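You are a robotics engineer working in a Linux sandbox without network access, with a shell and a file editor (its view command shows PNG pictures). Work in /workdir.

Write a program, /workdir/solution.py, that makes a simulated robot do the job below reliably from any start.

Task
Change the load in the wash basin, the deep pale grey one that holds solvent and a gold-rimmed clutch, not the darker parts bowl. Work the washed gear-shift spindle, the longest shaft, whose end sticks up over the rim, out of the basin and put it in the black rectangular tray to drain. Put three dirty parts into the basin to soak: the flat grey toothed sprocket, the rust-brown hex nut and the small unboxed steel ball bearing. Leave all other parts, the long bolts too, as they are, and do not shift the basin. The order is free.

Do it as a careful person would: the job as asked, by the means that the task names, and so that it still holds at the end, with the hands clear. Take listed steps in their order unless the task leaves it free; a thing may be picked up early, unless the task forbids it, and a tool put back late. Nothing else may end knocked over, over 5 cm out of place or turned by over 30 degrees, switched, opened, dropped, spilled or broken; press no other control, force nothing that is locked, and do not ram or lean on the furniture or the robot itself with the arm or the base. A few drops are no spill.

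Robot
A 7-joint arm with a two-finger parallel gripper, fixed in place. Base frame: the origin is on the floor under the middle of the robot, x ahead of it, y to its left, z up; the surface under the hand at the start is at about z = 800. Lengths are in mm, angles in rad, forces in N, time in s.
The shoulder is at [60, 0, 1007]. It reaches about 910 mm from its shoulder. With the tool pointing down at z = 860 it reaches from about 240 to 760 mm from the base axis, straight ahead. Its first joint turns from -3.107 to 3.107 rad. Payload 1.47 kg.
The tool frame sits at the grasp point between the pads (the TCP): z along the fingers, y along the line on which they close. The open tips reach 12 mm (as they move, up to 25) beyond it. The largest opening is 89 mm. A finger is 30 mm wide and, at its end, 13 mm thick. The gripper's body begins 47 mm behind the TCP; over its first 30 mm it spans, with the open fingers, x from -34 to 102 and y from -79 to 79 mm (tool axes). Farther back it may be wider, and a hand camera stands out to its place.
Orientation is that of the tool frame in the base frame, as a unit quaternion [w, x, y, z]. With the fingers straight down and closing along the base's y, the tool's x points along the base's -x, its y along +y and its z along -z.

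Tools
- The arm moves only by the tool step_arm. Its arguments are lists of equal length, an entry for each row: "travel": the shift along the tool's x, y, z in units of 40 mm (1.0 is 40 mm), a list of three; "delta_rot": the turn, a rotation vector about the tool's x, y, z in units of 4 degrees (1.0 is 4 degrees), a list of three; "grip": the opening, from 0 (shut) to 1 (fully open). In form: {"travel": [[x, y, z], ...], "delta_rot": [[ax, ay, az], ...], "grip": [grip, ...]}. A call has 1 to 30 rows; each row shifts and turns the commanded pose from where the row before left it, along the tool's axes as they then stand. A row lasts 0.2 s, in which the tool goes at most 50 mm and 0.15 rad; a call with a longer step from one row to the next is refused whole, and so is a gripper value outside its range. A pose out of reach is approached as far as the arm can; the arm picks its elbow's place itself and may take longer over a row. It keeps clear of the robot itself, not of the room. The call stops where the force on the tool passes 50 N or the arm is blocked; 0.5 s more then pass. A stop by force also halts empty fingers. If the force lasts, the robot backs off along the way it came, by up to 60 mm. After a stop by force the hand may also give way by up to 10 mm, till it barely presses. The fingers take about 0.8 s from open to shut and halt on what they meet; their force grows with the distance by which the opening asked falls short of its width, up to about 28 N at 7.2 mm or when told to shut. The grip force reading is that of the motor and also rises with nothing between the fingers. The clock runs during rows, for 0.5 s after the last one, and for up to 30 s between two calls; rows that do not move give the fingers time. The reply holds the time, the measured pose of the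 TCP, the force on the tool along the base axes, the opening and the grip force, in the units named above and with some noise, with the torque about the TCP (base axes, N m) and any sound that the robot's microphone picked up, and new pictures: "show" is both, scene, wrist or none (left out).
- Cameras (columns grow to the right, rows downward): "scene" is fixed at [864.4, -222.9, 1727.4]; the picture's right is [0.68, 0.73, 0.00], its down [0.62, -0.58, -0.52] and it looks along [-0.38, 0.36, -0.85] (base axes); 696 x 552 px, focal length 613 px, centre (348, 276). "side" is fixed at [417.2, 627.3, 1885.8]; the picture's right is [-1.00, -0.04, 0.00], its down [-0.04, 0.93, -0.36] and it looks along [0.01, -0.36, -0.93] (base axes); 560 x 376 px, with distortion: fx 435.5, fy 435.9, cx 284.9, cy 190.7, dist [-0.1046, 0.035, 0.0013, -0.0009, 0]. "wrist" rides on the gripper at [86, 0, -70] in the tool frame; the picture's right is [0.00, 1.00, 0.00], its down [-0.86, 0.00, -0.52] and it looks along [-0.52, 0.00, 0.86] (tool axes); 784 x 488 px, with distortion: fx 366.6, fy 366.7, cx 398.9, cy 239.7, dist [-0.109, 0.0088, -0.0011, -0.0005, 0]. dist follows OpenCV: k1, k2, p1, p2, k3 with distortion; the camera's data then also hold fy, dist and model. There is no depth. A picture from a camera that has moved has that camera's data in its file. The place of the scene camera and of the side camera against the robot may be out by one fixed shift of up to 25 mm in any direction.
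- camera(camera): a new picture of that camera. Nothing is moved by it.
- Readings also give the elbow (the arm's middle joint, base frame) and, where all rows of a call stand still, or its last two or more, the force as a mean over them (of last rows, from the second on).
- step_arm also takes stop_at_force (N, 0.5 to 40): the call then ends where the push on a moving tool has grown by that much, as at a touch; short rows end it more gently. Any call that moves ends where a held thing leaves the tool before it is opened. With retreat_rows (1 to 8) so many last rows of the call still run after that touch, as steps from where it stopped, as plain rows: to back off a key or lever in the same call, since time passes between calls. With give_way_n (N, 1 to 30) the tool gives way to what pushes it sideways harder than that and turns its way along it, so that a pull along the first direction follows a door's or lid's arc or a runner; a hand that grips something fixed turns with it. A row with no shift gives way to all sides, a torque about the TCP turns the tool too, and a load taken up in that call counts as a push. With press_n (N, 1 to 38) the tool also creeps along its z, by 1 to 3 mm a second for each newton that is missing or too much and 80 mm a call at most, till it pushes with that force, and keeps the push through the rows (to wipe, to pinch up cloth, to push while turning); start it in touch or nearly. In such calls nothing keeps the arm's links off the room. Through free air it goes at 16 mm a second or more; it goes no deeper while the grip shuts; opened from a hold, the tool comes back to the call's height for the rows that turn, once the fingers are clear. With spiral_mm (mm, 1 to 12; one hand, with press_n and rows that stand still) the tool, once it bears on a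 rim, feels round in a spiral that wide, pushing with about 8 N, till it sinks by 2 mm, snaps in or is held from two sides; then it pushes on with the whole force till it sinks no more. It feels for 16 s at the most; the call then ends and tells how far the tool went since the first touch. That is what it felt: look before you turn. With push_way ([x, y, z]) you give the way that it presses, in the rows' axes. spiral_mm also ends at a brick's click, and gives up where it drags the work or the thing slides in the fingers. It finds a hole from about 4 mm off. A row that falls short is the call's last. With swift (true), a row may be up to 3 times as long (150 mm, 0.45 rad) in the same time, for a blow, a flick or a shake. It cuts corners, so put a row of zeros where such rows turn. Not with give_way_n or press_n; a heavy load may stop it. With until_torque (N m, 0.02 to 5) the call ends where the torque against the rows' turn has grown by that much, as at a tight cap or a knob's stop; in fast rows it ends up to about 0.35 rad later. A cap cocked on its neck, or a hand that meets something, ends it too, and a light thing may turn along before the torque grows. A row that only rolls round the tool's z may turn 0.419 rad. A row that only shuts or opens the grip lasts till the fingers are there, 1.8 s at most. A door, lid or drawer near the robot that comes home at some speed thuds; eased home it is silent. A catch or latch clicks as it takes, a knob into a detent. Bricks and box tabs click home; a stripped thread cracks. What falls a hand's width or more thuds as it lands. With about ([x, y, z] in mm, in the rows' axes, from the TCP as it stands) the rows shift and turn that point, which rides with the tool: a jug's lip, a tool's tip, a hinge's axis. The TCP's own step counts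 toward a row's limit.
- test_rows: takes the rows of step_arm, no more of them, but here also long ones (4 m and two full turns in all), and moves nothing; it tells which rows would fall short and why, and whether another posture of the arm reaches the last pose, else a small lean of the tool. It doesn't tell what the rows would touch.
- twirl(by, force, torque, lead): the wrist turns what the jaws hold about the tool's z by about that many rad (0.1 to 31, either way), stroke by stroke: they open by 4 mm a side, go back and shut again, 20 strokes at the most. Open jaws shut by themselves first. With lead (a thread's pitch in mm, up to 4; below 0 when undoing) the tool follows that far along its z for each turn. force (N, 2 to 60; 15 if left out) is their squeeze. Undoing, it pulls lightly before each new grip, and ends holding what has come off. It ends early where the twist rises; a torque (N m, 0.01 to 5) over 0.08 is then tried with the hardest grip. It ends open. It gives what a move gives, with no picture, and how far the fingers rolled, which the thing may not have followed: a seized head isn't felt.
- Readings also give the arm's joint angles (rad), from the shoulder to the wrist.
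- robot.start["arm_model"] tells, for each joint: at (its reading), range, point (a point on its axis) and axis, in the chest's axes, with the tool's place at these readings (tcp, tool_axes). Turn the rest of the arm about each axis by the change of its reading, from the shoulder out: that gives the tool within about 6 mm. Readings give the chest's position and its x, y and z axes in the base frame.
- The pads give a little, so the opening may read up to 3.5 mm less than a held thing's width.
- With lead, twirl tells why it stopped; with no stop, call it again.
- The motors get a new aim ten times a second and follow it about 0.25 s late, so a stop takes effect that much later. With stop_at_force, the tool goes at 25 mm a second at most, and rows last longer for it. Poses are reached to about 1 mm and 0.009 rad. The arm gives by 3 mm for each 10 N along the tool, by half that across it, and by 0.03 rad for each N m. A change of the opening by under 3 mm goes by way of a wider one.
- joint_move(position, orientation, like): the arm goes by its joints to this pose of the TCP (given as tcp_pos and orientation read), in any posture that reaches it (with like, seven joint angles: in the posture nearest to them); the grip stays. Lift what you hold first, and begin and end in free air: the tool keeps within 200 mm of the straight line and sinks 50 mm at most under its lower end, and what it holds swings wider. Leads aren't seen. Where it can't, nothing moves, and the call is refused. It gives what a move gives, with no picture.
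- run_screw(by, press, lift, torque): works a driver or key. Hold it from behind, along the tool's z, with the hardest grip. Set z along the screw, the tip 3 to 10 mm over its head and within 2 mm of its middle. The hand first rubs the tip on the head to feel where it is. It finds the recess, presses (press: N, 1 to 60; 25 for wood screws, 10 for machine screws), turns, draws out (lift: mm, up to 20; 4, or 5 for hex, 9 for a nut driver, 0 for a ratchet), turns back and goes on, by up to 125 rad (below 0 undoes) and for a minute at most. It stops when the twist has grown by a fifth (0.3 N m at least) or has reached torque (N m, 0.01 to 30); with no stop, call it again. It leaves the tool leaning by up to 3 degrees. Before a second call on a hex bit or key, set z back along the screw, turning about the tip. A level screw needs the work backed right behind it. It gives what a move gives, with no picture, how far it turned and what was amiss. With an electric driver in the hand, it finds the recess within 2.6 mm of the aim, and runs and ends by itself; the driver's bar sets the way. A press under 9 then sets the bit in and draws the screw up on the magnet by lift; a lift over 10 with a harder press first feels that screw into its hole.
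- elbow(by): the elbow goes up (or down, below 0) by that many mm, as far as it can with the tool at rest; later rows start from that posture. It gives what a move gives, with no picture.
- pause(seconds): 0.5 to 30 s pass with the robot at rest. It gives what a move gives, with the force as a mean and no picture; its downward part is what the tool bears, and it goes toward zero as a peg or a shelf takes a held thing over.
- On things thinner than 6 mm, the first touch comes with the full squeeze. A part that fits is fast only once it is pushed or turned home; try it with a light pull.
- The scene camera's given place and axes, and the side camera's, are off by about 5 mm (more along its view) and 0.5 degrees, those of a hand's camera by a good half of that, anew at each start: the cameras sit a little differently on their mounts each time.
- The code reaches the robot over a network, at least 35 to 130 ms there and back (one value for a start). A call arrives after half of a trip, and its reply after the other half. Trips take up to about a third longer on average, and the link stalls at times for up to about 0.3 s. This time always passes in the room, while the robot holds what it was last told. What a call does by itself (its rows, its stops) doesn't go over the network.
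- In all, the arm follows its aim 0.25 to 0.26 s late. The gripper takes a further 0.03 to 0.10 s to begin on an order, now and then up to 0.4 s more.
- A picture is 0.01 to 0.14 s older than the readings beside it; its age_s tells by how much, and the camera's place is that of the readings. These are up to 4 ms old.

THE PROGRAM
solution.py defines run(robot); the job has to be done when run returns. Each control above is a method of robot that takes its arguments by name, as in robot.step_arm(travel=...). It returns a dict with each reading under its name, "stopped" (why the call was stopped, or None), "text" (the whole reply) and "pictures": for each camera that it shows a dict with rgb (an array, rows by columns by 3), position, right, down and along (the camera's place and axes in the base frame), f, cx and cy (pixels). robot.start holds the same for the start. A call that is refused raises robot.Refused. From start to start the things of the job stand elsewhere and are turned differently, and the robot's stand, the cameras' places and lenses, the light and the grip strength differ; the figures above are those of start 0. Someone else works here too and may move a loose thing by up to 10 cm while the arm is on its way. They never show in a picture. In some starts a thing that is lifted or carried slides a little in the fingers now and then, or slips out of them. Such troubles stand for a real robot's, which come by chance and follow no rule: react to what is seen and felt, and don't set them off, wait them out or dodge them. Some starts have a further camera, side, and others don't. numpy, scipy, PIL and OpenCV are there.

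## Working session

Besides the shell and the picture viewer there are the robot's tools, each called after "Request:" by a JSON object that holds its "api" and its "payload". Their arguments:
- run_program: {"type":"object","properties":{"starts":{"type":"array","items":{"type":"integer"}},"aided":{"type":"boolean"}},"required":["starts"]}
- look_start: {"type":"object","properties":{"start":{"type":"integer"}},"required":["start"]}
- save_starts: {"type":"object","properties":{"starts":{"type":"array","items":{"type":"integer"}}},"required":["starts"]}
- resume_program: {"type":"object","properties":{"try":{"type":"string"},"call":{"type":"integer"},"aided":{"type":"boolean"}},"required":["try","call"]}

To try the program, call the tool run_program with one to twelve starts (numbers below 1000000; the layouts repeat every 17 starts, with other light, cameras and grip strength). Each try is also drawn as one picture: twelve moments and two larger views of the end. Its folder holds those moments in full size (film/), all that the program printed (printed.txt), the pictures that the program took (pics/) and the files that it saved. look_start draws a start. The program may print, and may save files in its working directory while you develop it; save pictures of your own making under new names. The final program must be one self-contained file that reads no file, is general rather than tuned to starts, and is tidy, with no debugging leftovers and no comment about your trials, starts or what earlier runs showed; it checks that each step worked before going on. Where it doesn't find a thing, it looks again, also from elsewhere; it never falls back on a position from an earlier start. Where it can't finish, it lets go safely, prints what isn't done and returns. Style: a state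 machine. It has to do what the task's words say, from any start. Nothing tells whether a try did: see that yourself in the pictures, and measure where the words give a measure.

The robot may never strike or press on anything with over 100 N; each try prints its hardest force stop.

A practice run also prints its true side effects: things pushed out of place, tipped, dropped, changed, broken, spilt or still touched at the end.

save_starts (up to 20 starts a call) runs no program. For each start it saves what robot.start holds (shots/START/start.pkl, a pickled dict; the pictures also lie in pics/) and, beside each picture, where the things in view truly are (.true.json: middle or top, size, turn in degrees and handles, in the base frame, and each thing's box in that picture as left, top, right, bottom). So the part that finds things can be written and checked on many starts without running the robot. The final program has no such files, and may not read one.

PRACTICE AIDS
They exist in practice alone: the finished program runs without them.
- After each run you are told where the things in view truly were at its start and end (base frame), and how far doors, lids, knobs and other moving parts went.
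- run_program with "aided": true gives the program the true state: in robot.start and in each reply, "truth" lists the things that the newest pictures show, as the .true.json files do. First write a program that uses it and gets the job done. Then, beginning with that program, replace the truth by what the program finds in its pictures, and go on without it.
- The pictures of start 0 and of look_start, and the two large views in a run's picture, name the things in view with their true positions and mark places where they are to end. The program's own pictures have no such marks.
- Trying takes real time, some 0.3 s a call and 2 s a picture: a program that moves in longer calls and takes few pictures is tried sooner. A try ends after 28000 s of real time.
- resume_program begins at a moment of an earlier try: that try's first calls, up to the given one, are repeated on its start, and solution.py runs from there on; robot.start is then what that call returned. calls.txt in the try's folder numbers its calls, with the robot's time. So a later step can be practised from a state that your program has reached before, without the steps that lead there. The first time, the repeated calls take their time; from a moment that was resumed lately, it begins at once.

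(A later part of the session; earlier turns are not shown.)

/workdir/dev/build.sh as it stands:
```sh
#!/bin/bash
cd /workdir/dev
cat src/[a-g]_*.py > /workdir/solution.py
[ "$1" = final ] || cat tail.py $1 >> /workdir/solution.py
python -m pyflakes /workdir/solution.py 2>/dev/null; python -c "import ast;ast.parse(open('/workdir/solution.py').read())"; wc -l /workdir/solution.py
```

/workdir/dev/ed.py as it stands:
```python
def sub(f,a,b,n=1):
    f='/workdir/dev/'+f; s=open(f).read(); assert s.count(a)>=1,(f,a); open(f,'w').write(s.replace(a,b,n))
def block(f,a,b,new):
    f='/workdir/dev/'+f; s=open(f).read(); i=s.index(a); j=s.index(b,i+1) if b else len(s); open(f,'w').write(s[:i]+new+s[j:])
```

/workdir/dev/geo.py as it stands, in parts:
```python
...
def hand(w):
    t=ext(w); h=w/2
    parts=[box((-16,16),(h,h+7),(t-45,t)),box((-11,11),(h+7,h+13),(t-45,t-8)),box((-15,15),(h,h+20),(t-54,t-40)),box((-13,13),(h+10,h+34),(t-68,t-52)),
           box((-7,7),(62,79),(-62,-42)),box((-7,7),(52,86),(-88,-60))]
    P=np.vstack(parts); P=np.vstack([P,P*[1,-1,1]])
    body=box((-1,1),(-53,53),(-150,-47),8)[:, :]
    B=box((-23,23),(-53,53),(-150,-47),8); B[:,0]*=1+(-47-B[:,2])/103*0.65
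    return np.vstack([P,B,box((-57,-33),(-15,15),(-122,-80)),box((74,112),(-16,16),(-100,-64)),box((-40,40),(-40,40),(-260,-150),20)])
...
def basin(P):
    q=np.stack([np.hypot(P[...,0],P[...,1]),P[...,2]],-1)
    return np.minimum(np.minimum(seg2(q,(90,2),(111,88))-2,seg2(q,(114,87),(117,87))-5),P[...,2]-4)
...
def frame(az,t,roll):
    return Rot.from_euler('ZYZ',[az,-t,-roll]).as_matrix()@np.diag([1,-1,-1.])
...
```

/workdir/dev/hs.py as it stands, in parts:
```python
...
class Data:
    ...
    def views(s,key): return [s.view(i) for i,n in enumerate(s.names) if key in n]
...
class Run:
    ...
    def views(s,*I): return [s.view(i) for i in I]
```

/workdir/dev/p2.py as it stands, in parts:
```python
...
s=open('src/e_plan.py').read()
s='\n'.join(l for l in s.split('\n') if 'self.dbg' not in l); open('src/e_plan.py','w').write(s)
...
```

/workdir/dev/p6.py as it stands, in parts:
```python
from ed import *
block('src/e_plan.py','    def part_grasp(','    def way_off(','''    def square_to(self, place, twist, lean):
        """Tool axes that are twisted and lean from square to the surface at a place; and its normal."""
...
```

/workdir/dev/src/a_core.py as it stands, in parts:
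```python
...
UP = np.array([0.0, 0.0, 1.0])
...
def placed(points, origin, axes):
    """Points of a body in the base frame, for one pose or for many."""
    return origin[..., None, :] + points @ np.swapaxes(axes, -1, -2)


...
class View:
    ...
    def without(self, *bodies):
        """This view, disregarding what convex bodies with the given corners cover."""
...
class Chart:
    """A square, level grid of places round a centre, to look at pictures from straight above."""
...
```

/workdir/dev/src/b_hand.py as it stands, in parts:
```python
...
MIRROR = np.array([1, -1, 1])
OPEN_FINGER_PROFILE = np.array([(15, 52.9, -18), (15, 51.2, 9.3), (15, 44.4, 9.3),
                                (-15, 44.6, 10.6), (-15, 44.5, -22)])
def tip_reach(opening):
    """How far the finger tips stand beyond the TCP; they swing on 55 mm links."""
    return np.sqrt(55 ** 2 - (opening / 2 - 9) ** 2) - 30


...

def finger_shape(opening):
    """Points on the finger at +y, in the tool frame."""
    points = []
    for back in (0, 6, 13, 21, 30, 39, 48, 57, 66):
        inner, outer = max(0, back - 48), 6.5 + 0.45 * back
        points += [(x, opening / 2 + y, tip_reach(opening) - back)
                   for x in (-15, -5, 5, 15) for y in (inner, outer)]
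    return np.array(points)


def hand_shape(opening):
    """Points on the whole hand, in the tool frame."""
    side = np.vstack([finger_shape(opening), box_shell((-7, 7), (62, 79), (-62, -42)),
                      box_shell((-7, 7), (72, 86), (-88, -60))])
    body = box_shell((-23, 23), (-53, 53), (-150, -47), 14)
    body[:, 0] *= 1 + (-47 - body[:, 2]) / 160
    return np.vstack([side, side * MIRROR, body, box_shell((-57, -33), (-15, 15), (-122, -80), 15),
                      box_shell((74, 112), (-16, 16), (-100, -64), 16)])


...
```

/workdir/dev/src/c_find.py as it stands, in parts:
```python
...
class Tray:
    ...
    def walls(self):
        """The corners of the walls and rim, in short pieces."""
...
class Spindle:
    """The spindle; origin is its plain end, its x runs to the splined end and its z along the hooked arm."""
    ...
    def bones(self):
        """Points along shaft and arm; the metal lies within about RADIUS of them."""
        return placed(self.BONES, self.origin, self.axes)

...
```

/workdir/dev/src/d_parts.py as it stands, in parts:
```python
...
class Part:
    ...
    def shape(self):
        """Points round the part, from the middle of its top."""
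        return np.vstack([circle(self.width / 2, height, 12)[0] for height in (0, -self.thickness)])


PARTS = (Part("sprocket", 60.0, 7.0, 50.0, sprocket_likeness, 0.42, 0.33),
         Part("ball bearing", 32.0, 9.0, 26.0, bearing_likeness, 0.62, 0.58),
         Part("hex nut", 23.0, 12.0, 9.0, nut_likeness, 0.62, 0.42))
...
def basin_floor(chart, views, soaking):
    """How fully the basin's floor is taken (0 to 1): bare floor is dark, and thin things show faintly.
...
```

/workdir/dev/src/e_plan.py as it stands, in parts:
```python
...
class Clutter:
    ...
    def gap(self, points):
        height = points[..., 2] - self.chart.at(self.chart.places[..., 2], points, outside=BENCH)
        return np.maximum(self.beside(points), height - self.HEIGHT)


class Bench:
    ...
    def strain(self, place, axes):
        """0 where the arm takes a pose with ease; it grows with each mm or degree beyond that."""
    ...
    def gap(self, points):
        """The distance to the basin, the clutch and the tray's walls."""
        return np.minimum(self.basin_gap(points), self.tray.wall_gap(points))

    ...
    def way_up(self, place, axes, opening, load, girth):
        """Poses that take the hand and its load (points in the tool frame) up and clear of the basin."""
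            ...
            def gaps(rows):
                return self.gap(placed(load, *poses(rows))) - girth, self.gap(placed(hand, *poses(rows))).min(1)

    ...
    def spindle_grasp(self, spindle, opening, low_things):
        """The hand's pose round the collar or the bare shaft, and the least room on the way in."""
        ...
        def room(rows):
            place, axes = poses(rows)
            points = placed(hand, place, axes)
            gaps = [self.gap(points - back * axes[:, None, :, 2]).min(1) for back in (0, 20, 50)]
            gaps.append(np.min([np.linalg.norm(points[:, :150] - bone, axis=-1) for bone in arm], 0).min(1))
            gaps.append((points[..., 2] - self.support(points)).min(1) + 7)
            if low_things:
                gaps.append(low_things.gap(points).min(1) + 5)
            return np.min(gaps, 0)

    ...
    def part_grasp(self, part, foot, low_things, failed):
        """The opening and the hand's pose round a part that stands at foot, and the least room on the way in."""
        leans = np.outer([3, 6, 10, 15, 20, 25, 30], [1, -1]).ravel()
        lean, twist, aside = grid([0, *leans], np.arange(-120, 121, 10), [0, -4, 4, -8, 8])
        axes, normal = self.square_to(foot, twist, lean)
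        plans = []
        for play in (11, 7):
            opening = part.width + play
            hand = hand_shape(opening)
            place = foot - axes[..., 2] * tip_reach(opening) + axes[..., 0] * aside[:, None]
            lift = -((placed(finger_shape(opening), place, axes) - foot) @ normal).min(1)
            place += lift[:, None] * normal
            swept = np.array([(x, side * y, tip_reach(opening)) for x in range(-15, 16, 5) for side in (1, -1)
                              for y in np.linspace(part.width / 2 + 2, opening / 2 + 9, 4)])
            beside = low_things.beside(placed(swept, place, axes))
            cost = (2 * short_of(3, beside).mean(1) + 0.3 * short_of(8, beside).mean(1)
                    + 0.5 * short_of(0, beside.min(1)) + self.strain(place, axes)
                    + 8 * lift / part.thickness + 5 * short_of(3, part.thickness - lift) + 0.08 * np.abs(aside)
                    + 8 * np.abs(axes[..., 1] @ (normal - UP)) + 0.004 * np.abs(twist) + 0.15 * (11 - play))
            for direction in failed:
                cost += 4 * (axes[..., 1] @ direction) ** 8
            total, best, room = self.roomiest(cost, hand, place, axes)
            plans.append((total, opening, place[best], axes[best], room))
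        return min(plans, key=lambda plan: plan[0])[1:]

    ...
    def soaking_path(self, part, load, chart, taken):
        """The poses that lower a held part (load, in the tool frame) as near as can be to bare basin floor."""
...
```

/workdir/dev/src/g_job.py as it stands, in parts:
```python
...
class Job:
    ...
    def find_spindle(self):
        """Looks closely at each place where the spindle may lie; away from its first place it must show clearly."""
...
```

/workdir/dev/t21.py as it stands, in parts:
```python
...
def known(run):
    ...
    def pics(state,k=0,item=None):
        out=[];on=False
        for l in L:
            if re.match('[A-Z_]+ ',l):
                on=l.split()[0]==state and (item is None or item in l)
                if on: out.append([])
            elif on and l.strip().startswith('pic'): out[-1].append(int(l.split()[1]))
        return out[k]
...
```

```bash
cd /workdir/dev; cat src/g_job.py; cat tail.py
```

```text
# ---------------------------------------------------------------- the job

SPINDLE = "spindle"
ATTEMPTS = 7
NOTHING = np.zeros((0, 3))
BASIN_EYES = np.array([(-45, 85, 300), (-60, -10, 310), (-10, -90, 300)])
TRAY_EYES = np.array([(-60, 70, 360), (60, 0, 360), (-60, -70, 360)])
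PART_EYES = np.array([(70, 50, 230), (70, -50, 230)])


class State(Enum):
    SURVEY = auto()
    FIND_TRAY = auto()
    FIND_BASIN = auto()
    CHOOSE = auto()
    FIND_SPINDLE = auto()
    GRASP_SPINDLE = auto()
    LIFT_SPINDLE = auto()
    LAY_SPINDLE = auto()
    CHECK_SPINDLE = auto()
    SEARCH_SPINDLE = auto()
    FIND_PART = auto()
    GRASP_PART = auto()
    DRAG_PART = auto()
    CARRY_PART = auto()
    RELEASE_PART = auto()
    CHECK_PART = auto()
    SEARCH_PART = auto()
    RECOVER = auto()
    GIVE_UP = auto()
    FINISH = auto()
    END = auto()


class Job:
    """The state machine. Each state is the method of its name, which returns the next state."""

    def __init__(self, robot):
        self.arm = Arm(robot)
        self.bench = Bench(np.add(robot.start["chest position"], robot.start["arm_model"]["point"][1]))
        self.waiting, self.done, self.soaking = [SPINDLE, *PARTS], [], {}
        self.visits, self.surveys = Counter(), 0
        self.overviews, self.leads = [], []
        self.basins = self.trays = self.basin_views = self.tray_views = None
        self.near = self.spindle = self.top = self.things = None
        self.failed_grips, self.unmoved = [], False
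        self.load = self.way_in = self.way_on = self.berth = None

    def run(self):
        state = State.SURVEY
        while state is not State.END:
            self.visits[state] += 1
            if self.visits[state] > ATTEMPTS:
                state = State.GIVE_UP
            try:
                state = getattr(self, state.name.lower())()
            except Slipped:
                state = self.after_slip()
            except (Hindered, self.arm.robot.Refused):
                state = State.END if state is State.FINISH else State.RECOVER
        for item in (SPINDLE, *PARTS):
            if item not in self.done:
                print("Not done: the spindle is not in the tray." if item is SPINDLE
                      else f"Not done: the {item.name} is not in the basin.")

    @property
    def item(self):
        return self.waiting[0]

    def next_item(self, done):
        item = self.waiting.pop(0)
        if done:
            self.done.append(item)
        self.visits.clear()
        self.failed_grips, self.leads, self.near = [], [], None

    # ------------------------------------------------------------ shared moves

    def go(self, pose, load=NOTHING, pace=35.0, guard=None):
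        """Up, across and down to a pose; with a guard (N), a touch on the way down is a hindrance."""
        arm = self.arm
        up, *across = self.bench.crossing(arm.aim, pose, np.vstack([hand_shape(arm.opening), load]))
        if abs(arm.joints[2]) > 0.6:
            arm.follow([up], pace)
            self.settle_upright(up)
        arm.follow([up, *across] + ([] if guard else [pose]), pace)
        if guard and arm.follow([pose], 5, guard):
            raise Hindered

    def settle_upright(self, pose):
        self.arm.settle(pose, [self.bench.outward(pose[0]), 0, 0, -self.bench.twist(*pose)])

    def go_to_look(self, pose):
        self.arm.asked_opening = FULL_OPENING
        self.go(pose)
        self.settle_upright(pose)

    def look_from(self, pose):
        self.go_to_look(pose)
        return self.arm.look()

    def look_round(self, target, eyes, state, side=0.0):
        """Poses round a target, turned to a side, each with its view; they move on with each visit to a state."""
        side += (0, 25, -25)[(self.visits[state] - 1) % 3]
        poses = [self.bench.vantage(target, *eye) for eye in eyes @ turned(side * UP).T]
        return [(pose, self.look_from(pose)) for pose in poses]

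    def look_again(self, seen):
        return [(pose, self.look_from(pose)) for pose, _ in seen]

    def changes_near(self, place):
        """The survey's nearest views taken anew, showing only what has changed."""
        nearest = sorted(self.overviews, key=lambda seen: np.linalg.norm((seen[1].eye - place)[:2]))
        return [self.look_from(pose).where_changed(earlier) for pose, earlier in nearest[:4]]

    def measure_tray(self):
        """Takes the tray's views anew and fits it to them, since it rocks with its load."""
        self.tray_views = self.look_again(self.tray_views)
        tray, score = self.bench.tray.refit(views_of(self.tray_views))
        if score > 0.3:
            self.bench.tray = tray

    def hover(self, pose, opening):
        """Brings the fingers in line with a grasp, and gives the view from there."""
        place, axes = pose
        self.way_in = [(place - 70 * axes[:, 2], axes), pose]
        self.arm.asked_opening = opening
        self.go(self.way_in[0], guard=5)
        self.arm.settle(self.way_in[0])
        return self.arm.look()

    def back_off(self, opening):
        """Lets go, and draws the fingers back and up."""
        self.arm.open(opening)
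        self.arm.shift(20 * UP - 40 * self.arm.aim[1][:, 2], 10)

    def put_back(self):
        """Sets what is held down where it was picked up."""
        arm = self.arm
        if np.linalg.norm((arm.aim[0] - self.way_in[-1][0])[:2]) > 60:
            self.go(self.way_in[0], self.load, 20)
        arm.follow([pose for pose in self.way_in[:-1] if pose[0][2] < arm.aim[0][2]] + self.way_in[-1:], 4, guard=4)
        self.back_off(min(arm.opening + 12, FULL_OPENING))

    # ------------------------------------------------------------ getting to know the bench

    def survey(self):
        """Looks over the whole bench, from other places each time."""
        bench, turn = self.bench, (0, 14, -14)[self.surveys % 3]
        self.surveys += 1
        poses = [bench.vantage(bench.shoulder * [1, 1, 0] + radius * heading(compass + turn) + BENCH * UP, ahead, 0, above)
                 for radius, ahead, above, compasses in ((380, 20, 430, (-40, 0, 40)), (750, -65, 480, (28, 0, -28)))
                 for compass in compasses]
        if not self.overviews:
            self.arm.roll_back()
        shots = []
        for pose in poses:
            self.go_to_look(pose)
            shots.append(self.arm.shot())
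        self.arm.camera_offset = camera_offset(shots)
        views = [wrist_view(*shot, FULL_OPENING, self.arm.camera_offset) for shot in shots]
        self.overviews = list(zip(poses, views))
        self.basins, self.trays = basin_candidates(views)[:3], tray_candidates(views)
        return State.FIND_TRAY

    def find_tray(self):
        for guess in self.trays:
            self.tray_views = self.look_round(guess.origin, TRAY_EYES, State.FIND_TRAY)
            tray, score = guess.refit(views_of(self.tray_views), 4)
            if score > 0.3:
                self.bench.tray = tray
                return State.FIND_BASIN
        return State.SURVEY

    def find_basin(self):
        for guess in self.basins:
            self.basin_views = self.look_round(guess.origin, BASIN_EYES, State.FIND_BASIN)
            basin, score = guess.refit(views_of(self.basin_views))
            clutch = find_clutch(views_of(self.basin_views), basin) if score > 0.2 else None
            if clutch:
                self.bench.basin, self.bench.clutch, self.basins = basin, clutch, [basin]
                return State.CHOOSE
        return State.SURVEY

    def choose(self):
        """Takes up the first thing that is still to do."""
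        if not self.waiting:
            return State.FINISH
        if self.bench.clutch is None:
            return State.SURVEY
        if self.item is SPINDLE:
            self.leads.append(self.bench.basin.origin)
            return State.FIND_SPINDLE
        self.leads = part_leads(self.item, views_of(self.overviews + self.tray_views), self.bench.basin)
        return State.FIND_PART

    # ------------------------------------------------------------ the spindle

    def find_spindle(self):
        """Looks closely at each place where the spindle may lie; away from its first place it must show clearly."""
        bench = self.bench
        while self.leads:
            lead = self.leads.pop(0) * [1, 1, 0] + BENCH * UP
            if self.spindle is None and self.visits[State.FIND_SPINDLE] == 1:
                views = views_of(self.basin_views)
            else:
                views = views_of(self.look_round(lead, BASIN_EYES, State.FIND_SPINDLE))
                if bench.basin.encloses(lead):
                    bench.clutch = find_clutch(views, bench.basin) or bench.clutch
            spindle = find_spindle([view.without(*bench.tray.walls()) for view in views], lead, 130,
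                                   0.25 if self.near is None else 0.31)
            if spindle is None:
                continue
            if bench.tray.holds(spindle.bones()):
                self.next_item(done=True)
                return State.FIND_BASIN
            chart = bench.chart(spindle.point(Spindle.COLLAR), 120)
            self.things = Clutter(chart, clutter(chart, views) & (spindle.gap(chart.places) > 8))
            self.spindle, self.leads = spindle, [spindle.point(Spindle.LENGTH / 2)]
            return State.GRASP_SPINDLE
        return State.SEARCH_SPINDLE

    def grasp_spindle(self):
        arm, bench, spindle = self.arm, self.bench, self.spindle
        place, axes, room = bench.spindle_grasp(spindle, 30, self.things)
        if room < 1:
            return State.FIND_SPINDLE
        held = Spindle((spindle.origin - place) @ axes, axes.T @ spindle.axes)
        self.load = held.bones()
        self.way_on, _ = bench.way_up(place, axes, 17, self.load, Spindle.RADIUS + 1)
        chart = bench.chart(bench.tray.origin, 200)
        self.berth = bench.tray_berth(held, 34, Clutter(chart, clutter(chart, views_of(self.tray_views))))
        if not spindle.shown_by(self.hover((place, axes), 30)):
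            return State.FIND_SPINDLE
        if arm.follow(self.way_in[1:], 4, guard=4):
            arm.shift(-1.5 * axes[:, 2], 2)
        if np.linalg.norm(arm.pose[0] - place) < 6:
            arm.shut()
            if 9 < arm.opening < 21:
                self.way_in = self.way_on[::-1] + [arm.aim]
                return State.LIFT_SPINDLE
            arm.open(30)
        arm.follow(self.way_in[:1], 10)
        return State.FIND_SPINDLE

    def lift_spindle(self):
        """Works the spindle out between the clutch and the wall, giving way to what it meets."""
        arm, way = self.arm, self.way_on
        for _ in range(4):
            if not arm.follow(way, 4, guard=6):
                return State.LAY_SPINDLE
            height = arm.aim[0][2]
            aside = 3 * unit(np.multiply(arm.reading["wrist_force"], [1, 1, 0]))
            arm.shift(aside - 2 * UP, 2)
            way = [(place + aside, axes) for place, axes in way if place[2] > height] or way[-1:]
        self.put_back()
        return State.FIND_SPINDLE

    def lay_spindle(self):
        arm, (place, axes) = self.arm, self.berth
        sagging = self.load @ turned([0, -25 * np.sign(self.load[0, 0]), 0]).T
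        arm.follow(self.bench.crossing(arm.aim, self.berth, np.vstack([self.load, sagging])), 20)
        arm.settle(arm.aim)
        if not self.bench.tray.shown_by(arm.look()):
            self.put_back()
            return State.SURVEY
        if not arm.follow([(place + 12 * UP, axes)], 5, guard=6):
            arm.follow([(place - 25 * UP, axes)], 2.5, guard=2)
        self.near, self.leads = place, [place]
        self.back_off(34)
        return State.CHECK_SPINDLE

    def check_spindle(self):
        tray = self.bench.tray
        changes = [self.look_from(pose).where_changed(earlier) for pose, earlier in self.tray_views]
        spindle = find_spindle(changes, tray.origin, 220, 0.25)
        if spindle is None:
            return State.FIND_SPINDLE
        if not tray.holds(spindle.bones()):
            self.leads = [spindle.point(Spindle.LENGTH / 2)]
            return State.FIND_SPINDLE
        self.next_item(done=True)
        return State.FIND_BASIN

    def search_spindle(self):
        """Looks for the spindle in the basin, and wherever the bench has changed."""
        basin = self.bench.basin
        near = basin.origin if self.near is None else self.near
        self.leads = [basin.origin, *spindle_leads(self.changes_near(near), basin, near)]
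        return State.FIND_SPINDLE

    # ------------------------------------------------------------ the dirty parts

    def find_part(self):
        """Looks closely at each place where the part may lie, from the side away from the basin if that is near."""
        part, bench = self.item, self.bench
        while self.leads:
            lead = self.leads.pop(0)
            if bench.support(lead) > BENCH:
                self.measure_tray()
            near = lead * [1, 1, 0] + (bench.support(lead) + part.thickness) * UP
            shaded = bench.basin.radius_of(near) < 190
            side = bearing_of(near - bench.basin.origin) - bench.outward(near) if shaded else 0.0
            views = views_of(self.look_round(near, PART_EYES, State.FIND_PART, side))
            score, top = locate_part(part, views, near, 35 if self.near is None else 110)
            moved = np.inf if self.near is None else np.linalg.norm(top - self.near)
            if score > (part.plausible if moved < 250 else part.convincing) and not bench.basin.encloses(top):
                self.top = self.near = top
                self.leads, self.unmoved = [top], moved < 3
                if moved > 15:
                    self.failed_grips = []
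                if np.linalg.norm((top - near)[:2]) > 35:
                    return State.FIND_PART
                chart = bench.chart(top, 75)
                beside = np.linalg.norm((chart.places - top)[..., :2], axis=-1) > part.width / 2 + 5
                self.things = Clutter(chart, clutter(chart, views) & beside)
                return State.GRASP_PART if len(self.failed_grips) < 3 else State.DRAG_PART
        return State.SEARCH_PART

    def grasp_part(self):
        arm, bench, part, top = self.arm, self.bench, self.item, self.top
        foot = top * [1, 1, 0] + max(bench.support(top), top[2] - part.thickness - 8) * UP
        opening, place, axes, room = bench.part_grasp(part, foot, self.things, self.failed_grips)
        if room < 1:
            return State.DRAG_PART
        self.failed_grips.append(axes[:, 1])
        give = (tip_reach(opening) - tip_reach(part.width)) * axes[:, 2]
        self.load = (foot + part.thickness * UP + part.shape() - place - give) @ axes
        floor = Chart(bench.basin.origin + 10 * UP, 100, 1.0)
        self.way_on = bench.soaking_path(part, self.load, floor, basin_floor(floor, views_of(self.basin_views), self.soaking))
        score, seen = sightings(part, self.hover((place, axes), opening), top, 25, 0.5)[0]
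        if not self.unmoved and (score < 0.6 * part.plausible or np.linalg.norm(seen - top) > 4):
            self.failed_grips.pop()
            return State.FIND_PART
        if not arm.follow([(place - 7 * axes[:, 2], axes)], 5, guard=3):
            arm.follow([(place + 6 * axes[:, 2], axes)], 1.5, guard=2.5)
        if arm.pose[0][2] - place[2] + foot[2] < top[2] - 3:
            arm.shift(give, 5)
            arm.shut()
            if part.narrowest < arm.opening < part.width + 3:
                self.way_in[-1], self.failed_grips = arm.aim, []
                return State.CARRY_PART
            arm.open(opening)
        arm.follow(self.way_in[:1], 15)
        return State.FIND_PART

    def drag_part(self):
        """Draws a part that the fingers cannot get round into the open, under their tips."""
        arm = self.arm
        place, axes, shift, room = self.bench.part_drag(self.item, self.top, self.things)
        if room < 1:
            return State.GIVE_UP
        self.hover((place, axes), 0.0)
        arm.follow([(place - 8 * axes[:, 2], axes)], 5, guard=3)
        if arm.follow([(place + 8 * axes[:, 2], axes)], 1.5, guard=2.5) and abs(arm.pose[0][2] - place[2]) < 8:
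            arm.wipe(shift, 4)
        arm.shift(-60 * axes[:, 2], 15)
        self.failed_grips = []
        return State.FIND_PART

    def carry_part(self):
        arm, bench = self.arm, self.bench
        arm.follow(bench.way_off(np.vstack([hand_shape(arm.opening), self.load]), *arm.aim), 25)
        self.go(self.way_on[0], self.load, 25)
        arm.settle(self.way_on[0])
        if bench.basin.shown_by(arm.look()):
            return State.RELEASE_PART
        self.put_back()
        return State.SURVEY

    def release_part(self):
        arm, way = self.arm, self.way_on
        if arm.follow(way[1:], 5, guard=3):
            arm.shift(3 * UP, 3)
        self.near, self.leads = arm.aim[0], []
        arm.open(self.item.width + RELEASE_PLAY)
        arm.follow([pose for pose in way[:0:-1] if pose[0][2] > self.near[2] + 2] + way[:1], 10)
        return State.CHECK_PART

    def check_part(self):
        """Whether something of the part's size is new on the basin's floor."""
        basin, earlier = self.bench.basin, self.basin_views
        self.basin_views = self.look_again(earlier)
        place, change = newcomer(self.item, basin, views_of(self.basin_views), views_of(earlier))
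        if change > 0.12:
            if basin.encloses(place) and place[2] < BENCH + 45:
                self.soaking[self.item] = place
                self.next_item(done=True)
                return State.CHOOSE
            self.leads.insert(0, place)
        return State.FIND_PART

    def search_part(self):
        """Looks for the part wherever the bench has changed, or else surveys it anew."""
        if self.near is None or self.visits[State.SEARCH_PART] % 3 == 0:
            return State.SURVEY
        self.leads = part_leads(self.item, self.changes_near(self.near), self.bench.basin)
        return State.FIND_PART

    # ------------------------------------------------------------ setbacks and the end

    def after_slip(self):
        self.near = self.arm.pose[0]
        if self.item is SPINDLE:
            basin = self.bench.basin
            self.leads = [basin.origin if basin.radius_of(self.near) < Basin.RIM else self.near]
            return State.FIND_SPINDLE
        self.leads = [self.near + np.clip(self.top - self.near, -40, 40)]
        return State.CHECK_PART if self.bench.basin.radius_of(self.near) < 200 else State.FIND_PART

    def recover(self):
        """Gets the hand free and empty after a hindered move."""
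        if self.arm.holding:
            self.put_back()
        else:
            self.arm.shift(-20 * self.arm.aim[1][:, 2], 5, guard=10)
        return State.FIND_PART if self.leads and self.item is not SPINDLE else State.CHOOSE

    def give_up(self):
        """Sets down whatever is held and goes on to the next thing."""
        if self.bench.clutch is None:
            return State.FINISH
        self.next_item(done=False)
        if self.arm.holding:
            with contextlib.suppress(Hindered, Slipped):
                self.arm.shift((BENCH - self.arm.aim[0][2]) * UP, 4, guard=3)
            self.back_off(min(self.arm.opening + 12, FULL_OPENING))
        return State.FIND_BASIN if self.waiting else State.FINISH

    def finish(self):
        self.go_to_look(self.bench.vantage(self.bench.shoulder * [1, 1, 0] + [400, 0, BENCH], 0, 0, 430))
        return State.END


def views_of(seen):
    return [view for _, view in seen]


def run(robot):
    Job(robot).run()


# ======================================================= DEV ONLY
import pickle, time, traceback
np.set_printoptions(precision=2, suppress=True, linewidth=220)
_NOW = ['', '']
def log(*a):
    with open('log.txt', 'a') as f: print(*a, file=f)
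_truth = {}
def _wrap(name):
    f = globals()[name]
    def g(*a, **k):
        t0 = time.process_time(); r = f(*a, **k)
        extra = getattr(g, 'score', '')
        log(f'    {name}', [round(time.process_time() - t0, 1)], str(r).replace('\n', '')[:330], extra); return r
    globals()[name] = g
for _n in ('camera_offset', 'find_spindle', 'locate_part', 'part_leads', 'find_clutch', 'newcomer', 'spindle_leads'): _wrap(_n)
def _wrapm(cls, name, show):
    f = getattr(cls, name)
    def g(self, *a, **k):
        t0 = time.process_time(); r = f(self, *a, **k); log(f'    {name}', [round(time.process_time() - t0, 1)], *show(self, r)); return r
    setattr(cls, name, g)
_step = Arm.step
def _s(self, poses, **k):
    try: _step(self, poses, **k)
    finally:
        if 'stop_at_force' in k or len(poses) < 3: log('          err', self.pose[0] - self.aim[0], turn_between(self.aim[1], self.pose[1]))
Arm.step = _s
_wrapm(Basin, 'refit', lambda s, r: (s.origin, r[0].origin, round(r[1], 2)))
_wrapm(Tray, 'refit', lambda s, r: (s.origin, r[0].origin, r[0].axes[:, 2], round(r[1], 2)))
_wrapm(Bench, 'spindle_grasp', lambda s, r: (r[0], r[1][:, 2], r[2]))
_wrapm(Bench, 'tray_berth', lambda s, r: (r[0], r[1][:, 2]))
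for _c in (Basin, Tray, Spindle): _wrapm(_c, 'shown_by', lambda s, r: (type(s).__name__, r))
_wrapm(Bench, 'part_grasp', lambda s, r: (r[0], r[1], r[2][:, 2], r[2][:, 0], round(r[3], 1)))
_wrapm(Bench, 'part_drag', lambda s, r: (r[0], r[1][:, 2], r[2], round(r[3], 1)))
_wrapm(Bench, 'way_off', lambda s, r: (r[-1][0] - r[0][0],))
_wrapm(Bench, 'soaking_path', lambda s, r: (repr(r[-1][0] + 24 * r[-1][1][:, 2] - s.basin.origin), r[-1][1][:, 2], len(r)))
for _t in State:
    if _t is not State.END:
        def _mk(f, n):
            def g(self):
                _NOW[:] = [n, getattr(self.waiting[0], 'name', 'spindle') if self.waiting else '']
                log(n, self.arm.reading['t'], getattr(self.waiting[0], 'name', 'spindle') if self.waiting else ''); return f(self)
            return g
        setattr(Job, _t.name.lower(), _mk(getattr(Job, _t.name.lower()), _t.name))
class _Robot:
    def __init__(s, r): s.r = r; s.start = r.start; s.Refused = r.Refused; s.last = r.start; s.n = 0; s.calls = 0
    def rep(s, w, l):
        s.last = l; s.calls += 1
        x = [q for q in l['text'].split('\n') if not q.startswith(('t:', 'tcp', 'orie', 'wrist', 'ft_', 'open', 'finger', 'joint', 'elbow', 'chest', 'stop', 'truth'))]
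        log('      .', s.calls, w, l['t'], l['tcp_pos'], 'F', l['wrist_force'], 'op', l['opening'], 'j3', l['joint angles'][2], (l['stopped'] or '')[:70], *x); return l
    def step_arm(s, **k):
        cut = FAULT(s, k) if 'FAULT' in globals() else None
        if cut is not None:
            z = [[0, 0, 0]]
            n = min(cut + 3, len(k['grip'])); cut = n - 3
            s.r.step_arm(travel=k['travel'][:n], delta_rot=k['delta_rot'][:n], grip=[0] * cut + [min(1, (s.last['opening'] + 8) / 89)] * 3)
            l = dict(s.r.step_arm(travel=z, delta_rot=z, grip=[0])); l['stopped'] = 'INJECTED the held thing left the tool'; s.calls += 1
            return s.rep('fault', l)
        return s.rep(f"step{len(k['grip'])}" + (f"g{k['stop_at_force']}" if 'stop_at_force' in k else ''), s.r.step_arm(**k))
    def joint_move(s, **k):
        try: l = s.rep('jm', s.r.joint_move(**k)); log('          err', np.subtract(l['tcp_pos'], k['position']), l['joint angles']); return l
        except s.Refused as e: log('REFUSED', e); raise
    def camera(s, **k):
        r = s.r.camera(**k); s.calls += 1
        pickle.dump((r, s.last), open(f'{s.n:03d}_wrist.pkl', 'wb')); log('      pic', s.n); s.n += 1
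        for t in r.get('truth', []):
            if t['name'] in ('gear-shift spindle', 'drain tray', 'front sprocket', 'wash basin', 'rusty nut', 'worn ball bearing') and np.abs(np.subtract(_truth.get(t['name'], 0), t['centre'])).max() > 1.5:
                _truth[t['name']] = t['centre']; log('        TRUE', t['name'], t['centre'], t['yaw'], t['tilt'])
        return r
def run(robot):
    try: Job(_Robot(robot)).run()
    except Exception: log(traceback.format_exc()); print(traceback.format_exc())
```

```bash
cd /workdir/dev; cat p7.py; cat ../runs/015/*/printed.txt 2>/dev/null | head -60; ls ../runs ../runs/015; cat t39.py r46.sh t44.py t21.py ed.py
```

```text
def run(robot):
    job=Job(robot); arm=job.arm; arm.roll_back()
    arm.asked_opening=30
    ax=tool_axes(90,0); 
    arm.follow([(np.array([560,205,1000.]),ax)]); arm.settle(arm.aim)
    for sgn,ax in ((1,tool_axes(90,0)),):
      for d in (4,10,18,26,34,40,46,52,58):
        r=robot.camera(camera='scene'); B=[t['centre'] for t in r['truth'] if t['name']=='wash basin']
        z=887-d+tip_reach(30)
        x0=683-15-(14+0.6*d)-6
        arm.follow([(np.array([x0,205,arm.aim[0][2]]),ax),(np.array([x0,205,z]),ax)],10)
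        arm.follow([(np.array([x0+25,205,z]),ax)],0.8,guard=1.5)
        P,a=arm.pose; h=hand_shape(arm.opening); g=Basin(np.array([804,205.5,800])).gap(placed(h,P,a))
        print(d,B,'outer %.1f'%(682.5-P[0]-arm.opening/2),'model gap %.1f'%g.min(),h[g.argmin()].round(),arm.reading['wrist_force'],arm.stopped[:30],P)
        arm.follow([(np.array([x0-10,205,z]),ax)],10)
../runs:
002_start0
003_start0
004_start0
005_start1
005_start11
005_start12
005_start13
005_start15
005_start3
005_start4
005_start9
006_start0
007_start0
008_start11
008_start12
008_start2
008_start9
009_start2
009_start3
009_start5
009_start6
009_start8
009_start9
010_start0
010_start1
010_start10
010_start14
010_start16
010_start7
011_start12
011_start13
011_start15
011_start4
012_start12
012_start13
012_start15
012_start4
013_start17
013_start19
013_start20
013_start22
013_start25
013_start28
014_start12
014_start13
014_start15
014_start6
015_start12
from t37 import *
P={p.name:p for p in PARTS}; ims=[]
seen=set()
for r,n,basin,cl,A,B,t in load():
    if n!='sprocket' or r in seen or r[:3]<'010': continue
    seen.add(r)
    b=Bench(np.array([60,0,1007.])); b.basin,b.clutch=basin,cl; b.tray=Tray(np.array([492,400,805.]),np.eye(3))
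    part=P[n]; floor=Chart(basin.origin+10*UP,100,1.0); taken=basin_floor(floor,A,{})
    L=b.landing_cost(part,floor,taken)
    load_=part.shape()*[1,1,-1]+[0,0,tip_reach(60)-7]
    t0=time.time(); path=b.soaking_path(part,load_,floor,taken); s=placed(load_,*path[-1]).mean(0)-basin.origin
    print(r,[((p-basin.origin)[:2],round(-v,1)) for p,v in floor.peaks(-L,25,3)],s.round(),path[-1][1][:,2],len(path),round(time.time()-t0,1),(t-basin.origin).round())
    im=255*(A[1].read(A[1].rgb,floor.places)[...,::-1]/255)**.6; im=np.ascontiguousarray(im.astype('u1')); cv2.circle(im,(int(100+s[0]),int(100+s[1])),30,(0,0,255))
    ims+=[im[::-1],taken[::-1]*255,L[::-1]*6]
sheet(ims,6)
python t46.py /tmp/a.png 013_start17 013_start19 013_start20 >/tmp/a.txt & python t46.py /tmp/b.png 013_start22 013_start25 013_start28 > /tmp/b.txt; wait; cat /tmp/a.txt /tmp/b.txt
python -c "
import cv2,numpy as np; cv2.imwrite('a.png',np.vstack([cv2.imread('/tmp/a.png'),cv2.imread('/tmp/b.png')]))"
from t21 import *
R=known('012_start13'); b=R.b; print(b.tray.origin,b.basin.origin)
rnd=np.random.default_rng(1); n=0
while n<24:
    c=np.array([rnd.uniform(620,760),rnd.uniform(120,400),0]); yaw=rnd.uniform(0,360); side=rnd.choice([-1,1])
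    ax=turned(yaw*UP)@turned([side*-100,0,0]); sp=Spindle(c+808*UP-115*ax[:,0],ax)
    if b.gap(sp.bones()).min()<6 or b.basin.radius_of(sp.bones()).min()<95 or b.tray.section(sp.bones())[0].min()<5: continue
    n+=1
    if n%2!=int(sys.argv[1]): continue
    p,a,room=b.spindle_grasp(sp,30,None); held=Spindle((sp.origin-p)@a,a.T@sp.axes)
    print(c.round(),round(yaw),'along %.0f'%((p-sp.origin)@ax[:,0]),a[:,2],'room %.1f strain %.1f'%(room,b.strain(p,a)),'up %.1f'%b.way_up(p,a,17,held.bones(),7.3)[1],flush=True)
from hs import *
import re
def known(run):
    L=open(f'/workdir/runs/{run}/log.txt').read().split('\n'); R=Run(run); b=Bench(np.array([60,0,1007.]))
    R.b=b; R.L=L
    def pics(state,k=0,item=None):
        out=[];on=False
        for l in L:
            if re.match('[A-Z_]+ ',l):
                on=l.split()[0]==state and (item is None or item in l)
                if on: out.append([])
            elif on and l.strip().startswith('pic'): out[-1].append(int(l.split()[1]))
        return out[k]
    R.pics=pics
    b.tray=tray_candidates(R.views(*range(6)))[0].refit(R.views(*pics('FIND_TRAY')),4)[0]
    V=R.views(*pics('FIND_BASIN')); b.basin=basin_candidates(R.views(*range(6)))[0].refit(V)[0]; b.clutch=find_clutch(V,b.basin)
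    return R
if __name__=='__main__':
  ims=[]
  for run,item,p,k in (('008_start2','bearing',2,0),('008_start9','bearing',2,0),('008_start11','bearing',2,0),('008_start12','bearing',2,0)):
    R=known(run); b=R.b; V=R.views(*R.pics('FIND_PART',k,item)[-2:]); part=PARTS[p]
    c=np.array(V[0].T[['front sprocket','rusty nut','worn ball bearing'][p]]['centre']); _,top=locate_part(part,V,c+part.thickness/2*UP,35)
    chart=b.chart(top,120); m=clutter(chart,V)&(np.linalg.norm((chart.places-top)[...,:2],axis=-1)>part.width/2+4); th=Clutter(chart,m)
    foot=top*[1,1,0]+b.support(top)*UP; t=time.time(); op,pl,ax=b.part_grasp(part,foot,th,[])
    print(run,item,top,op,pl,ax[:,2],'tw %.0f'%b.twist(pl,ax),'room %.1f'%b.gap(placed(hand_shape(op),pl,ax)).min(),b.way_off(part,pl+15*UP,ax,th.bulky()),round(time.time()-t,1))
    im=V[0].read(V[0].rgb,chart.places)[...,::-1].copy(); m=th.bulky().taken; im[m]=im[m]*.5+[0,0,127]
    H=placed(hand_shape(op),pl,ax); 
    for q in H[H[:,2]<foot[2]+15]: cv2.circle(im,tuple((q-chart.places[0,0])[:2].round().astype(int)),1,(0,255,0),-1)
    ims.append(cv2.resize(im[::-1],None,fx=1.4,fy=1.4))
  sheet(ims,4)
def sub(f,a,b,n=1):
    f='/workdir/dev/'+f; s=open(f).read(); assert s.count(a)>=1,(f,a); open(f,'w').write(s.replace(a,b,n))
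def block(f,a,b,new):
    f='/workdir/dev/'+f; s=open(f).read(); i=s.index(a); j=s.index(b,i+1) if b else len(s); open(f,'w').write(s[:i]+new+s[j:])ls: cannot access '../runs/015': No such file or directory
```

```bash
cd /workdir/dev; cat ../runs/015_start12/printed.txt; cat hs.py; cat t46.py t37.py; cat sumy.py lg.sh
```

```text
4 [[804.0, 205.0, 846.0]] outer 12.1 model gap 2.8 [ 5. 24. 19.] [-0.1, 0.6, -0.8] stopped in row 15: the force o [655.4 205.1 907.9]
10 [[804.0, 205.0, 846.0]] outer 12.2 model gap 0.8 [ 5. 27. 12.] [0.3, -0.6, -0.2] stopped in row 19: the force o [655.3 204.8 902.4]
18 [[804.0, 205.0, 846.0]] outer 14.7 model gap 0.2 [ 5. 31.  4.] [-0.7, 0.3, 0.3] stopped in row 21: the force o [652.8 205.2 894.7]
26 [[804.0, 205.0, 846.0]] outer 15.3 model gap -0.4 [ 5. 35. -5.] [-0.8, 0.1, 0.0] stopped in row 28: the force o [652.2 205.3 886.3]
34 [[804.0, 205.0, 846.0]] outer 16.1 model gap -1.1 [ 5. 35. -5.] [-0.1, 0.3, -0.1] stopped in row 30: the force o [651.4 204.7 877.9]
40 [[804.0, 205.0, 846.0]] outer 38.6 model gap 12.2 [  5.  43. -23.] [-0.1, -0.8, 0.5] stopped in row 7: the force on [628.9 205.2 872. ]
46 [[804.0, 205.0, 846.0]] outer 39.7 model gap 11.3 [  5.  43. -23.] [-0.7, -0.9, 0.5] stopped in row 13: the force o [627.8 204.6 866.1]
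52 [[804.0, 205.0, 846.0]] outer 39.3 model gap 7.8 [  5.  47. -32.] [-0.5, -0.1, -0.9] stopped in row 17: the force o [628.2 204.9 859.9]
58 [[804.0, 205.0, 846.0]] outer 38.7 model gap 3.6 [  7.  62. -42.] [-0.8, -0.6, 0.1] stopped in row 22: the force o [628.8 204.4 853.7]
import sys,glob,pickle,time,os
log=print
for f in sorted(glob.glob('/workdir/dev/src/[a-g]_*.py')): exec(compile(open(f).read(),f,'exec'))
from an1 import pose,spose
np.set_printoptions(precision=2,suppress=True,linewidth=200)
RUNS=[f'005_start{s}' for s in (1,3,4,9,11,12,13,15)]
class Data:
    def __init__(s,run):
        s.run=run; s.F=sorted(glob.glob(f'/workdir/runs/{run}/*wrist.pkl')); s.raw=[pickle.load(open(f,'rb')) for f in s.F]
        s.names=[os.path.basename(f)[:-10] for f in s.F]
        s.off=camera_offset([(r['pictures']['wrist'],*pose(l)) for r,l in s.raw[:4]])
    def view(s,i):
        r,l=s.raw[i]; v=wrist_view(r['pictures']['wrist'],*pose(l),l['opening'],s.off); v.T={t['name']:t for t in r['truth']}; v.name=s.names[i]; return v
    def views(s,key): return [s.view(i) for i,n in enumerate(s.names) if key in n]
def draw(v,*sets,sc=1):
    im=cv2.resize(v.rgb[...,::-1].astype('u1'),None,fx=sc,fy=sc,interpolation=cv2.INTER_CUBIC)
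    for P,col in zip(sets,((0,0,255),(0,255,0),(255,255,0),(255,0,255),(0,255,255))):
        for u in v.pixels(np.reshape(P,(-1,3))): cv2.circle(im,(int((u[0]+.5)*sc),int((u[1]+.5)*sc)),1,col,-1)
    return im
def sheet(ims,cols,out='/workdir/dev/a.png'):
    h=max(i.shape[0] for i in ims); w=max(i.shape[1] for i in ims); M=np.zeros((-(-len(ims)//cols)*h,cols*w,3),'u1')
    for k,i in enumerate(ims):
        if i.ndim==2: i=np.dstack([i]*3)
        M[k//cols*h:k//cols*h+i.shape[0],k%cols*w:k%cols*w+i.shape[1]]=np.clip(i,0,255)
    cv2.imwrite(out,M)
class Run:
    def __init__(s,run):
        s.run=run; s.F=sorted(glob.glob(f'/workdir/runs/{run}/[0-9][0-9][0-9]_wrist.pkl')); s.raw=[pickle.load(open(f,'rb')) for f in s.F]
        s.off=camera_offset([(r['pictures']['wrist'],*pose(l)) for r,l in s.raw[:6]])
    def view(s,i):
        r,l=s.raw[i]; v=wrist_view(r['pictures']['wrist'],*pose(l),l['opening'],s.off); v.T={t['name']:t for t in r.get('truth',[])}; v.pose=pose(l); return v
    def views(s,*I): return [s.view(i) for i in I]
from t21 import *
ims=[]
for run in sys.argv[2:]:
    R=known(run); b=R.b; basin=b.basin; seq=[R.pics('FIND_BASIN',1)]+[R.pics('CHECK_PART',k) for k in range(3)]; soak={}
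    for k,part in enumerate(PARTS):
        A=R.views(*seq[k]); floor=Chart(basin.origin+10*UP,100,1.0); taken=basin_floor(floor,A,soak)
        if k:
            L=b.landing_cost(part,floor,taken)
            load_=part.shape()*[1,1,-1]+[0,0,tip_reach(part.width)-part.thickness]
            path=b.soaking_path(part,load_,floor,taken); s=placed(load_,*path[-1]).mean(0)-basin.origin
            H=placed(np.vstack([hand_shape(part.width+6),load_]),*path[-1])-basin.origin
            sp=min(cylinder_gap(H,np.array(c),UP,8,12).min() for c in ((36,-55,16),(53,-40,16)))
            print(run,part.name,[(tuple((p-basin.origin)[:2].round().astype(int).tolist()),round(float(-v),1)) for p,v in floor.peaks(-L,25,4)],s.round(),path[-1][1][:,2],'spring %.0f'%sp,flush=True)
            im=255*(A[1].read(A[1].rgb,floor.places)[...,::-1]/255)**.6; im=np.ascontiguousarray(im.astype('u1')); cv2.circle(im,(int(100+s[0]),int(100+s[1])),int(part.width/2),(0,0,255))
            ims+=[im[::-1],taken[::-1]*255,L[::-1]*8]
        soak[part]=newcomer(part,basin,R.views(*seq[k+1]),A)[0]
sheet(ims,6,sys.argv[1])
from hs import *
def load():
    out=[]
    for r,n,o,c,A,B,t in pickle.load(open('/tmp/pairs.pkl','rb')):
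        def mk(d):
            v=View.__new__(View); v.__dict__.update(d); v.rgb=v.rgb.astype('f4'); v.grey=v.rgb.mean(2); v.clear=v.clear.astype('f4'); return v
        yield r,n,Basin(o),Clutch(*c),[mk(a) for a in A],[mk(b) for b in B],t
if __name__=='__main__':
    ims=[]
    want={('012_start4','sprocket'),('012_start4','hex nut'),('012_start4','ball bearing'),('010_start0','sprocket'),('010_start1','hex nut'),('010_start16','hex nut'),('010_start7','sprocket'),('010_start14','hex nut'),('012_start15','hex nut'),('010_start1','sprocket')}
    for r,n,basin,cl,A,B,t in load():
        if (r,n) not in want: continue
        ch=Chart(basin.origin+13*UP,95,1.0)
        a=[v.read(v.rgb,ch.places) for v in A]; b=[v.read(v.rgb,ch.places) for v in B]
        d=[cv2.GaussianBlur(np.log(y+15)-np.log(x+15),(0,0),1) for x,y in zip(a,b)]
        g=lambda x: 255*(x[::-1,:,::-1]/255)**.6
        ims+=[g(a[1]),g(b[1]),128+150*np.median(d,0)[::-1,:,::-1],128+150*np.min(d,0)[::-1,:,::-1]]
    sheet(ims,8)
import sys,re,glob,os
# one line for each run: the states passed, with the notable events
for d in sorted(glob.glob(f'/workdir/runs/{sys.argv[1]}_start*'),key=lambda d:int(d.split('start')[1])):
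    out=[]; st=''
    for l in open(d+'/log.txt'):
        if re.match('[A-Z_]+ ',l) and not l.startswith('REFUSED'):
            st=l.split()[0]
            if st in('SURVEY','RECOVER','GIVE_UP','SEARCH_PART','SEARCH_SPINDLE','DRAG_PART'): out.append(st)
            elif st=='GRASP_PART': out.append('G:'+l.split()[2][:3])
            elif st=='GRASP_SPINDLE': out.append('G:spin')
            elif st=='FIND_PART': out.append('f')
        elif 'left the tool' in l: out.append('SLIP@'+st[:5]+re.search(r'\[.*?\]',l).group(0).replace(' ',''))
        elif 'passed its limit' in l: out.append('HARD@'+st)
        elif 'out of reach' in l: out.append('REACH@'+st)
        elif 'Traceback' in l: out.append('CRASH')
        elif 'was ask' in l and st in('LIFT_SPINDLE','RELEASE_PART','GRASP_SPINDLE'): out.append('touch@'+st[:7])
        elif 'soaking_path' in l: out.append('h'+str(round(float(re.search(r'array\(\[(.*?)\]',l).group(1).split(',')[2]))))
        elif st=='RELEASE_PART' and 'mean force' in l:
            f=[float(x) for x in re.search(r'mean force: \[(.*?)\]',l).group(1).split(',')]; m=max(map(abs,f))
            if m>1.2: out.append(f'F{m:.1f}')
        if 'heard' in l: out.append('thud@'+st[:7])
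    print(os.path.basename(d),' '.join(out))
#!/bin/bash
# lg.sh run from to : condensed log between two regexes
awk "/$2/{p=1} /$3/{if(p)exit} p" /workdir/runs/$1/log.txt | grep -v "err \[" | grep -v " jm " | grep -v "op 8[89]" | grep -v soaking_path | grep -v way_off | grep -v "shown_by.*True" | sed -e 's/np.float32//; s/array//g; s/  */ /g; s/stopped in row/STOP/; s/the force on the tool changed by as much.*/guard/; s/mean force.*//; s/j3 [-0-9.]*//' | awk '/^ pic/{printf "%s",$0; next} {print}' | cut -c1-${4:-170}
```

```bash
cd /workdir/dev; cp -r src old/v4pre; python - <<'E'
from ed import *
block('src/b_hand.py','def finger_shape','def hand_shape','''def finger_shape(opening):
    """Points on the finger at +y, in the tool frame."""
    return np.array([(x, opening / 2 + y, tip_reach(opening) - back)
                     for y, back in FINGER_SECTION for x in (-15, -5, 5, 15)])


''')
sub('src/b_hand.py','OPEN_FINGER_PROFILE =','''# Outward from the pad, and back from the tip.
FINGER_SECTION = [(0, 0), (0, 8), (0, 17), (0, 27), (0, 37), (0, 47), (9, 57), (18, 66),
                  (12, 0), (12, 8), (13, 17), (15, 27), (16, 37), (27, 41), (38, 41), (39, 50), (39, 59)]
OPEN_FINGER_PROFILE =''')
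E
cat > t48.py <<'E'
from t21 import *
new=finger_shape
def old(opening):
    points = []
    for back in (0, 6, 13, 21, 30, 39, 48, 57, 66):
        inner, outer = max(0, back - 48), 6.5 + 0.45 * back
        points += [(x, opening / 2 + y, tip_reach(opening) - back) for x in (-15, -5, 5, 15) for y in (inner, outer)]
    return np.array(points)
import hs
for run in sys.argv[1:]:
    hs.finger_shape=old
    R=known(run); b=R.b; V=R.views(*R.pics('FIND_BASIN')); sp=find_spindle([v.without(*b.tray.walls()) for v in V],b.basin.origin,130,.25)
    part=PARTS[0]; floor=Chart(b.basin.origin+10*UP,100,1.0); taken=basin_floor(floor,R.views(*R.pics('FIND_BASIN',1)),{})
    for f in (old,new):
        hs.finger_shape=f
        p,a,room=b.spindle_grasp(sp,30,None); held=Spindle((sp.origin-p)@a,a.T@sp.axes); up=b.way_up(p,a,17,held.bones(),7.3)[1]
        load_=part.shape()*[1,1,-1]+[0,0,tip_reach(60)-7]
        path=b.soaking_path(part,load_,floor,taken); s=placed(load_,*path[-1]).mean(0)-b.basin.origin
        hs.finger_shape=new
        print(run,f.__name__[:3],'along %.0f'%((p-sp.origin)@sp.axes[:,0]),a[:,2],'room %.1f real %.1f strain %.1f up %.1f'%(room,b.gap(placed(hand_shape(30),p,a)).min(),b.strain(p,a),up),'| soak',s.round(),path[-1][1][:,2],'real %.1f'%min(b.gap(placed(hand_shape(66),*q)).min() for q in path),flush=True)
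E
python t48.py 013_start17 013_start19 013_start20 012_start12 > /tmp/a.txt 2>&1 & python t48.py 013_start22 013_start25 013_start28 012_start4 > /tmp/b.txt 2>&1; wait; cat /tmp/a.txt /tmp/b.txt
```

```text
013_start17 old along 171 [ 0.49  0.23 -0.84] room 8.0 real 8.1 strain 0.0 up 2.6 | soak [-38. -58.  70.] [ 0.07 -0.04 -1.  ] real 3.4
013_start17 fin along 172 [ 0.57  0.03 -0.82] room 8.0 real 8.0 strain 0.0 up 2.5 | soak [-37. -57.  66.] [ 0.07  0.21 -0.98] real 5.1
013_start19 old along 171 [ 0.46  0.13 -0.88] room 8.2 real 7.7 strain 0.0 up 2.2 | soak [-39. -58.  70.] [ 0.03 -0.1  -0.99] real 2.3
013_start19 fin along 171 [ 0.49  0.09 -0.87] room 8.3 real 8.3 strain 0.0 up 2.3 | soak [-38. -58.  70.] [ 0.03 -0.03 -1.  ] real 5.0
013_start20 old along 171 [ 0.51  0.16 -0.84] room 8.4 real 8.8 strain 0.0 up 1.8 | soak [-38. -58.  69.] [ 0.07 -0.06 -1.  ] real 3.1
013_start20 fin along 170 [ 0.52  0.19 -0.83] room 8.2 real 8.2 strain 0.0 up 1.8 | soak [-38. -57.  68.] [ 0.04  0.11 -0.99] real 6.4
012_start12 old along 172 [ 0.51  0.16 -0.85] room 8.1 real 7.4 strain 0.0 up 2.2 | soak [-36. -58.  66.] [ 0.04  0.1  -0.99] real 4.8
012_start12 fin along 172 [ 0.58  0.   -0.82] room 8.2 real 8.2 strain 0.0 up 2.2 | soak [-36. -58.  65.] [ 0.05  0.16 -0.99] real 5.0
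013_start22 old along 171 [ 0.54  0.06 -0.84] room 8.1 real 8.4 strain 0.0 up 2.0 | soak [-38. -58.  68.] [ 0.06 -0.2  -0.98] real 2.3
013_start22 fin along 169 [ 0.48  0.13 -0.87] room 8.1 real 8.1 strain 0.0 up 2.1 | soak [-37. -58.  69.] [ 0.04 -0.07 -1.  ] real 5.1
013_start25 old along 170 [ 0.51  0.42 -0.75] room 8.1 real 6.8 strain 0.0 up 1.6 | soak [-36. -58.  68.] [ 0.1   0.1  -0.99] real 5.2
013_start25 fin along 171 [ 0.58  0.23 -0.78] room 8.0 real 8.0 strain 0.0 up 2.1 | soak [-36. -58.  67.] [ 0.09  0.15 -0.98] real 5.3
013_start28 old along 178 [ 0.76  0.24 -0.6 ] room 8.0 real 6.5 strain 0.0 up 1.8 | soak [-38. -58.  70.] [ 0.23  0.12 -0.97] real 3.9
013_start28 fin along 174 [ 0.74  0.27 -0.62] room 8.0 real 8.0 strain 0.0 up 2.0 | soak [-38. -58.  70.] [ 0.22  0.13 -0.97] real 4.9
012_start4 old along 172 [ 0.53  0.33 -0.78] room 8.0 real 6.1 strain 0.0 up 2.5 | soak [-37. -57.  67.] [ 0.05  0.21 -0.98] real 6.0
012_start4 fin along 172 [ 0.59  0.17 -0.79] room 8.2 real 8.2 strain 0.0 up 2.4 | soak [-37. -57.  67.] [ 0.06  0.21 -0.98] real 5.4
```

```bash
cd /workdir/dev; python - <<'E'
from ed import *
sub('src/e_plan.py','''            gaps.append(np.min([np.linalg.norm(points[:, :150] - bone, axis=-1) for bone in arm], 0).min(1))
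''','''            fingers = points[:, hand[:, 2] > -45]
            gaps.append(np.min([np.linalg.norm(fingers - bone, axis=-1) for bone in arm], 0).min(1))
''')
sub('src/e_plan.py','opening / 2 + 9, 4)','opening / 2 + 12, 4)')
E
./build.sh; python t48.py 013_start17 013_start28 2>&1 | grep fin
```

```text
1797 /workdir/solution.py
013_start17 fin along 172 [ 0.57  0.03 -0.82] room 8.0 real 8.0 strain 0.0 up 2.5 | soak [-37. -57.  66.] [ 0.07  0.21 -0.98] real 5.1
013_start28 fin along 174 [ 0.74  0.27 -0.62] room 8.0 real 8.0 strain 0.0 up 2.0 | soak [-38. -58.  70.] [ 0.22  0.13 -0.97] real 4.9
```

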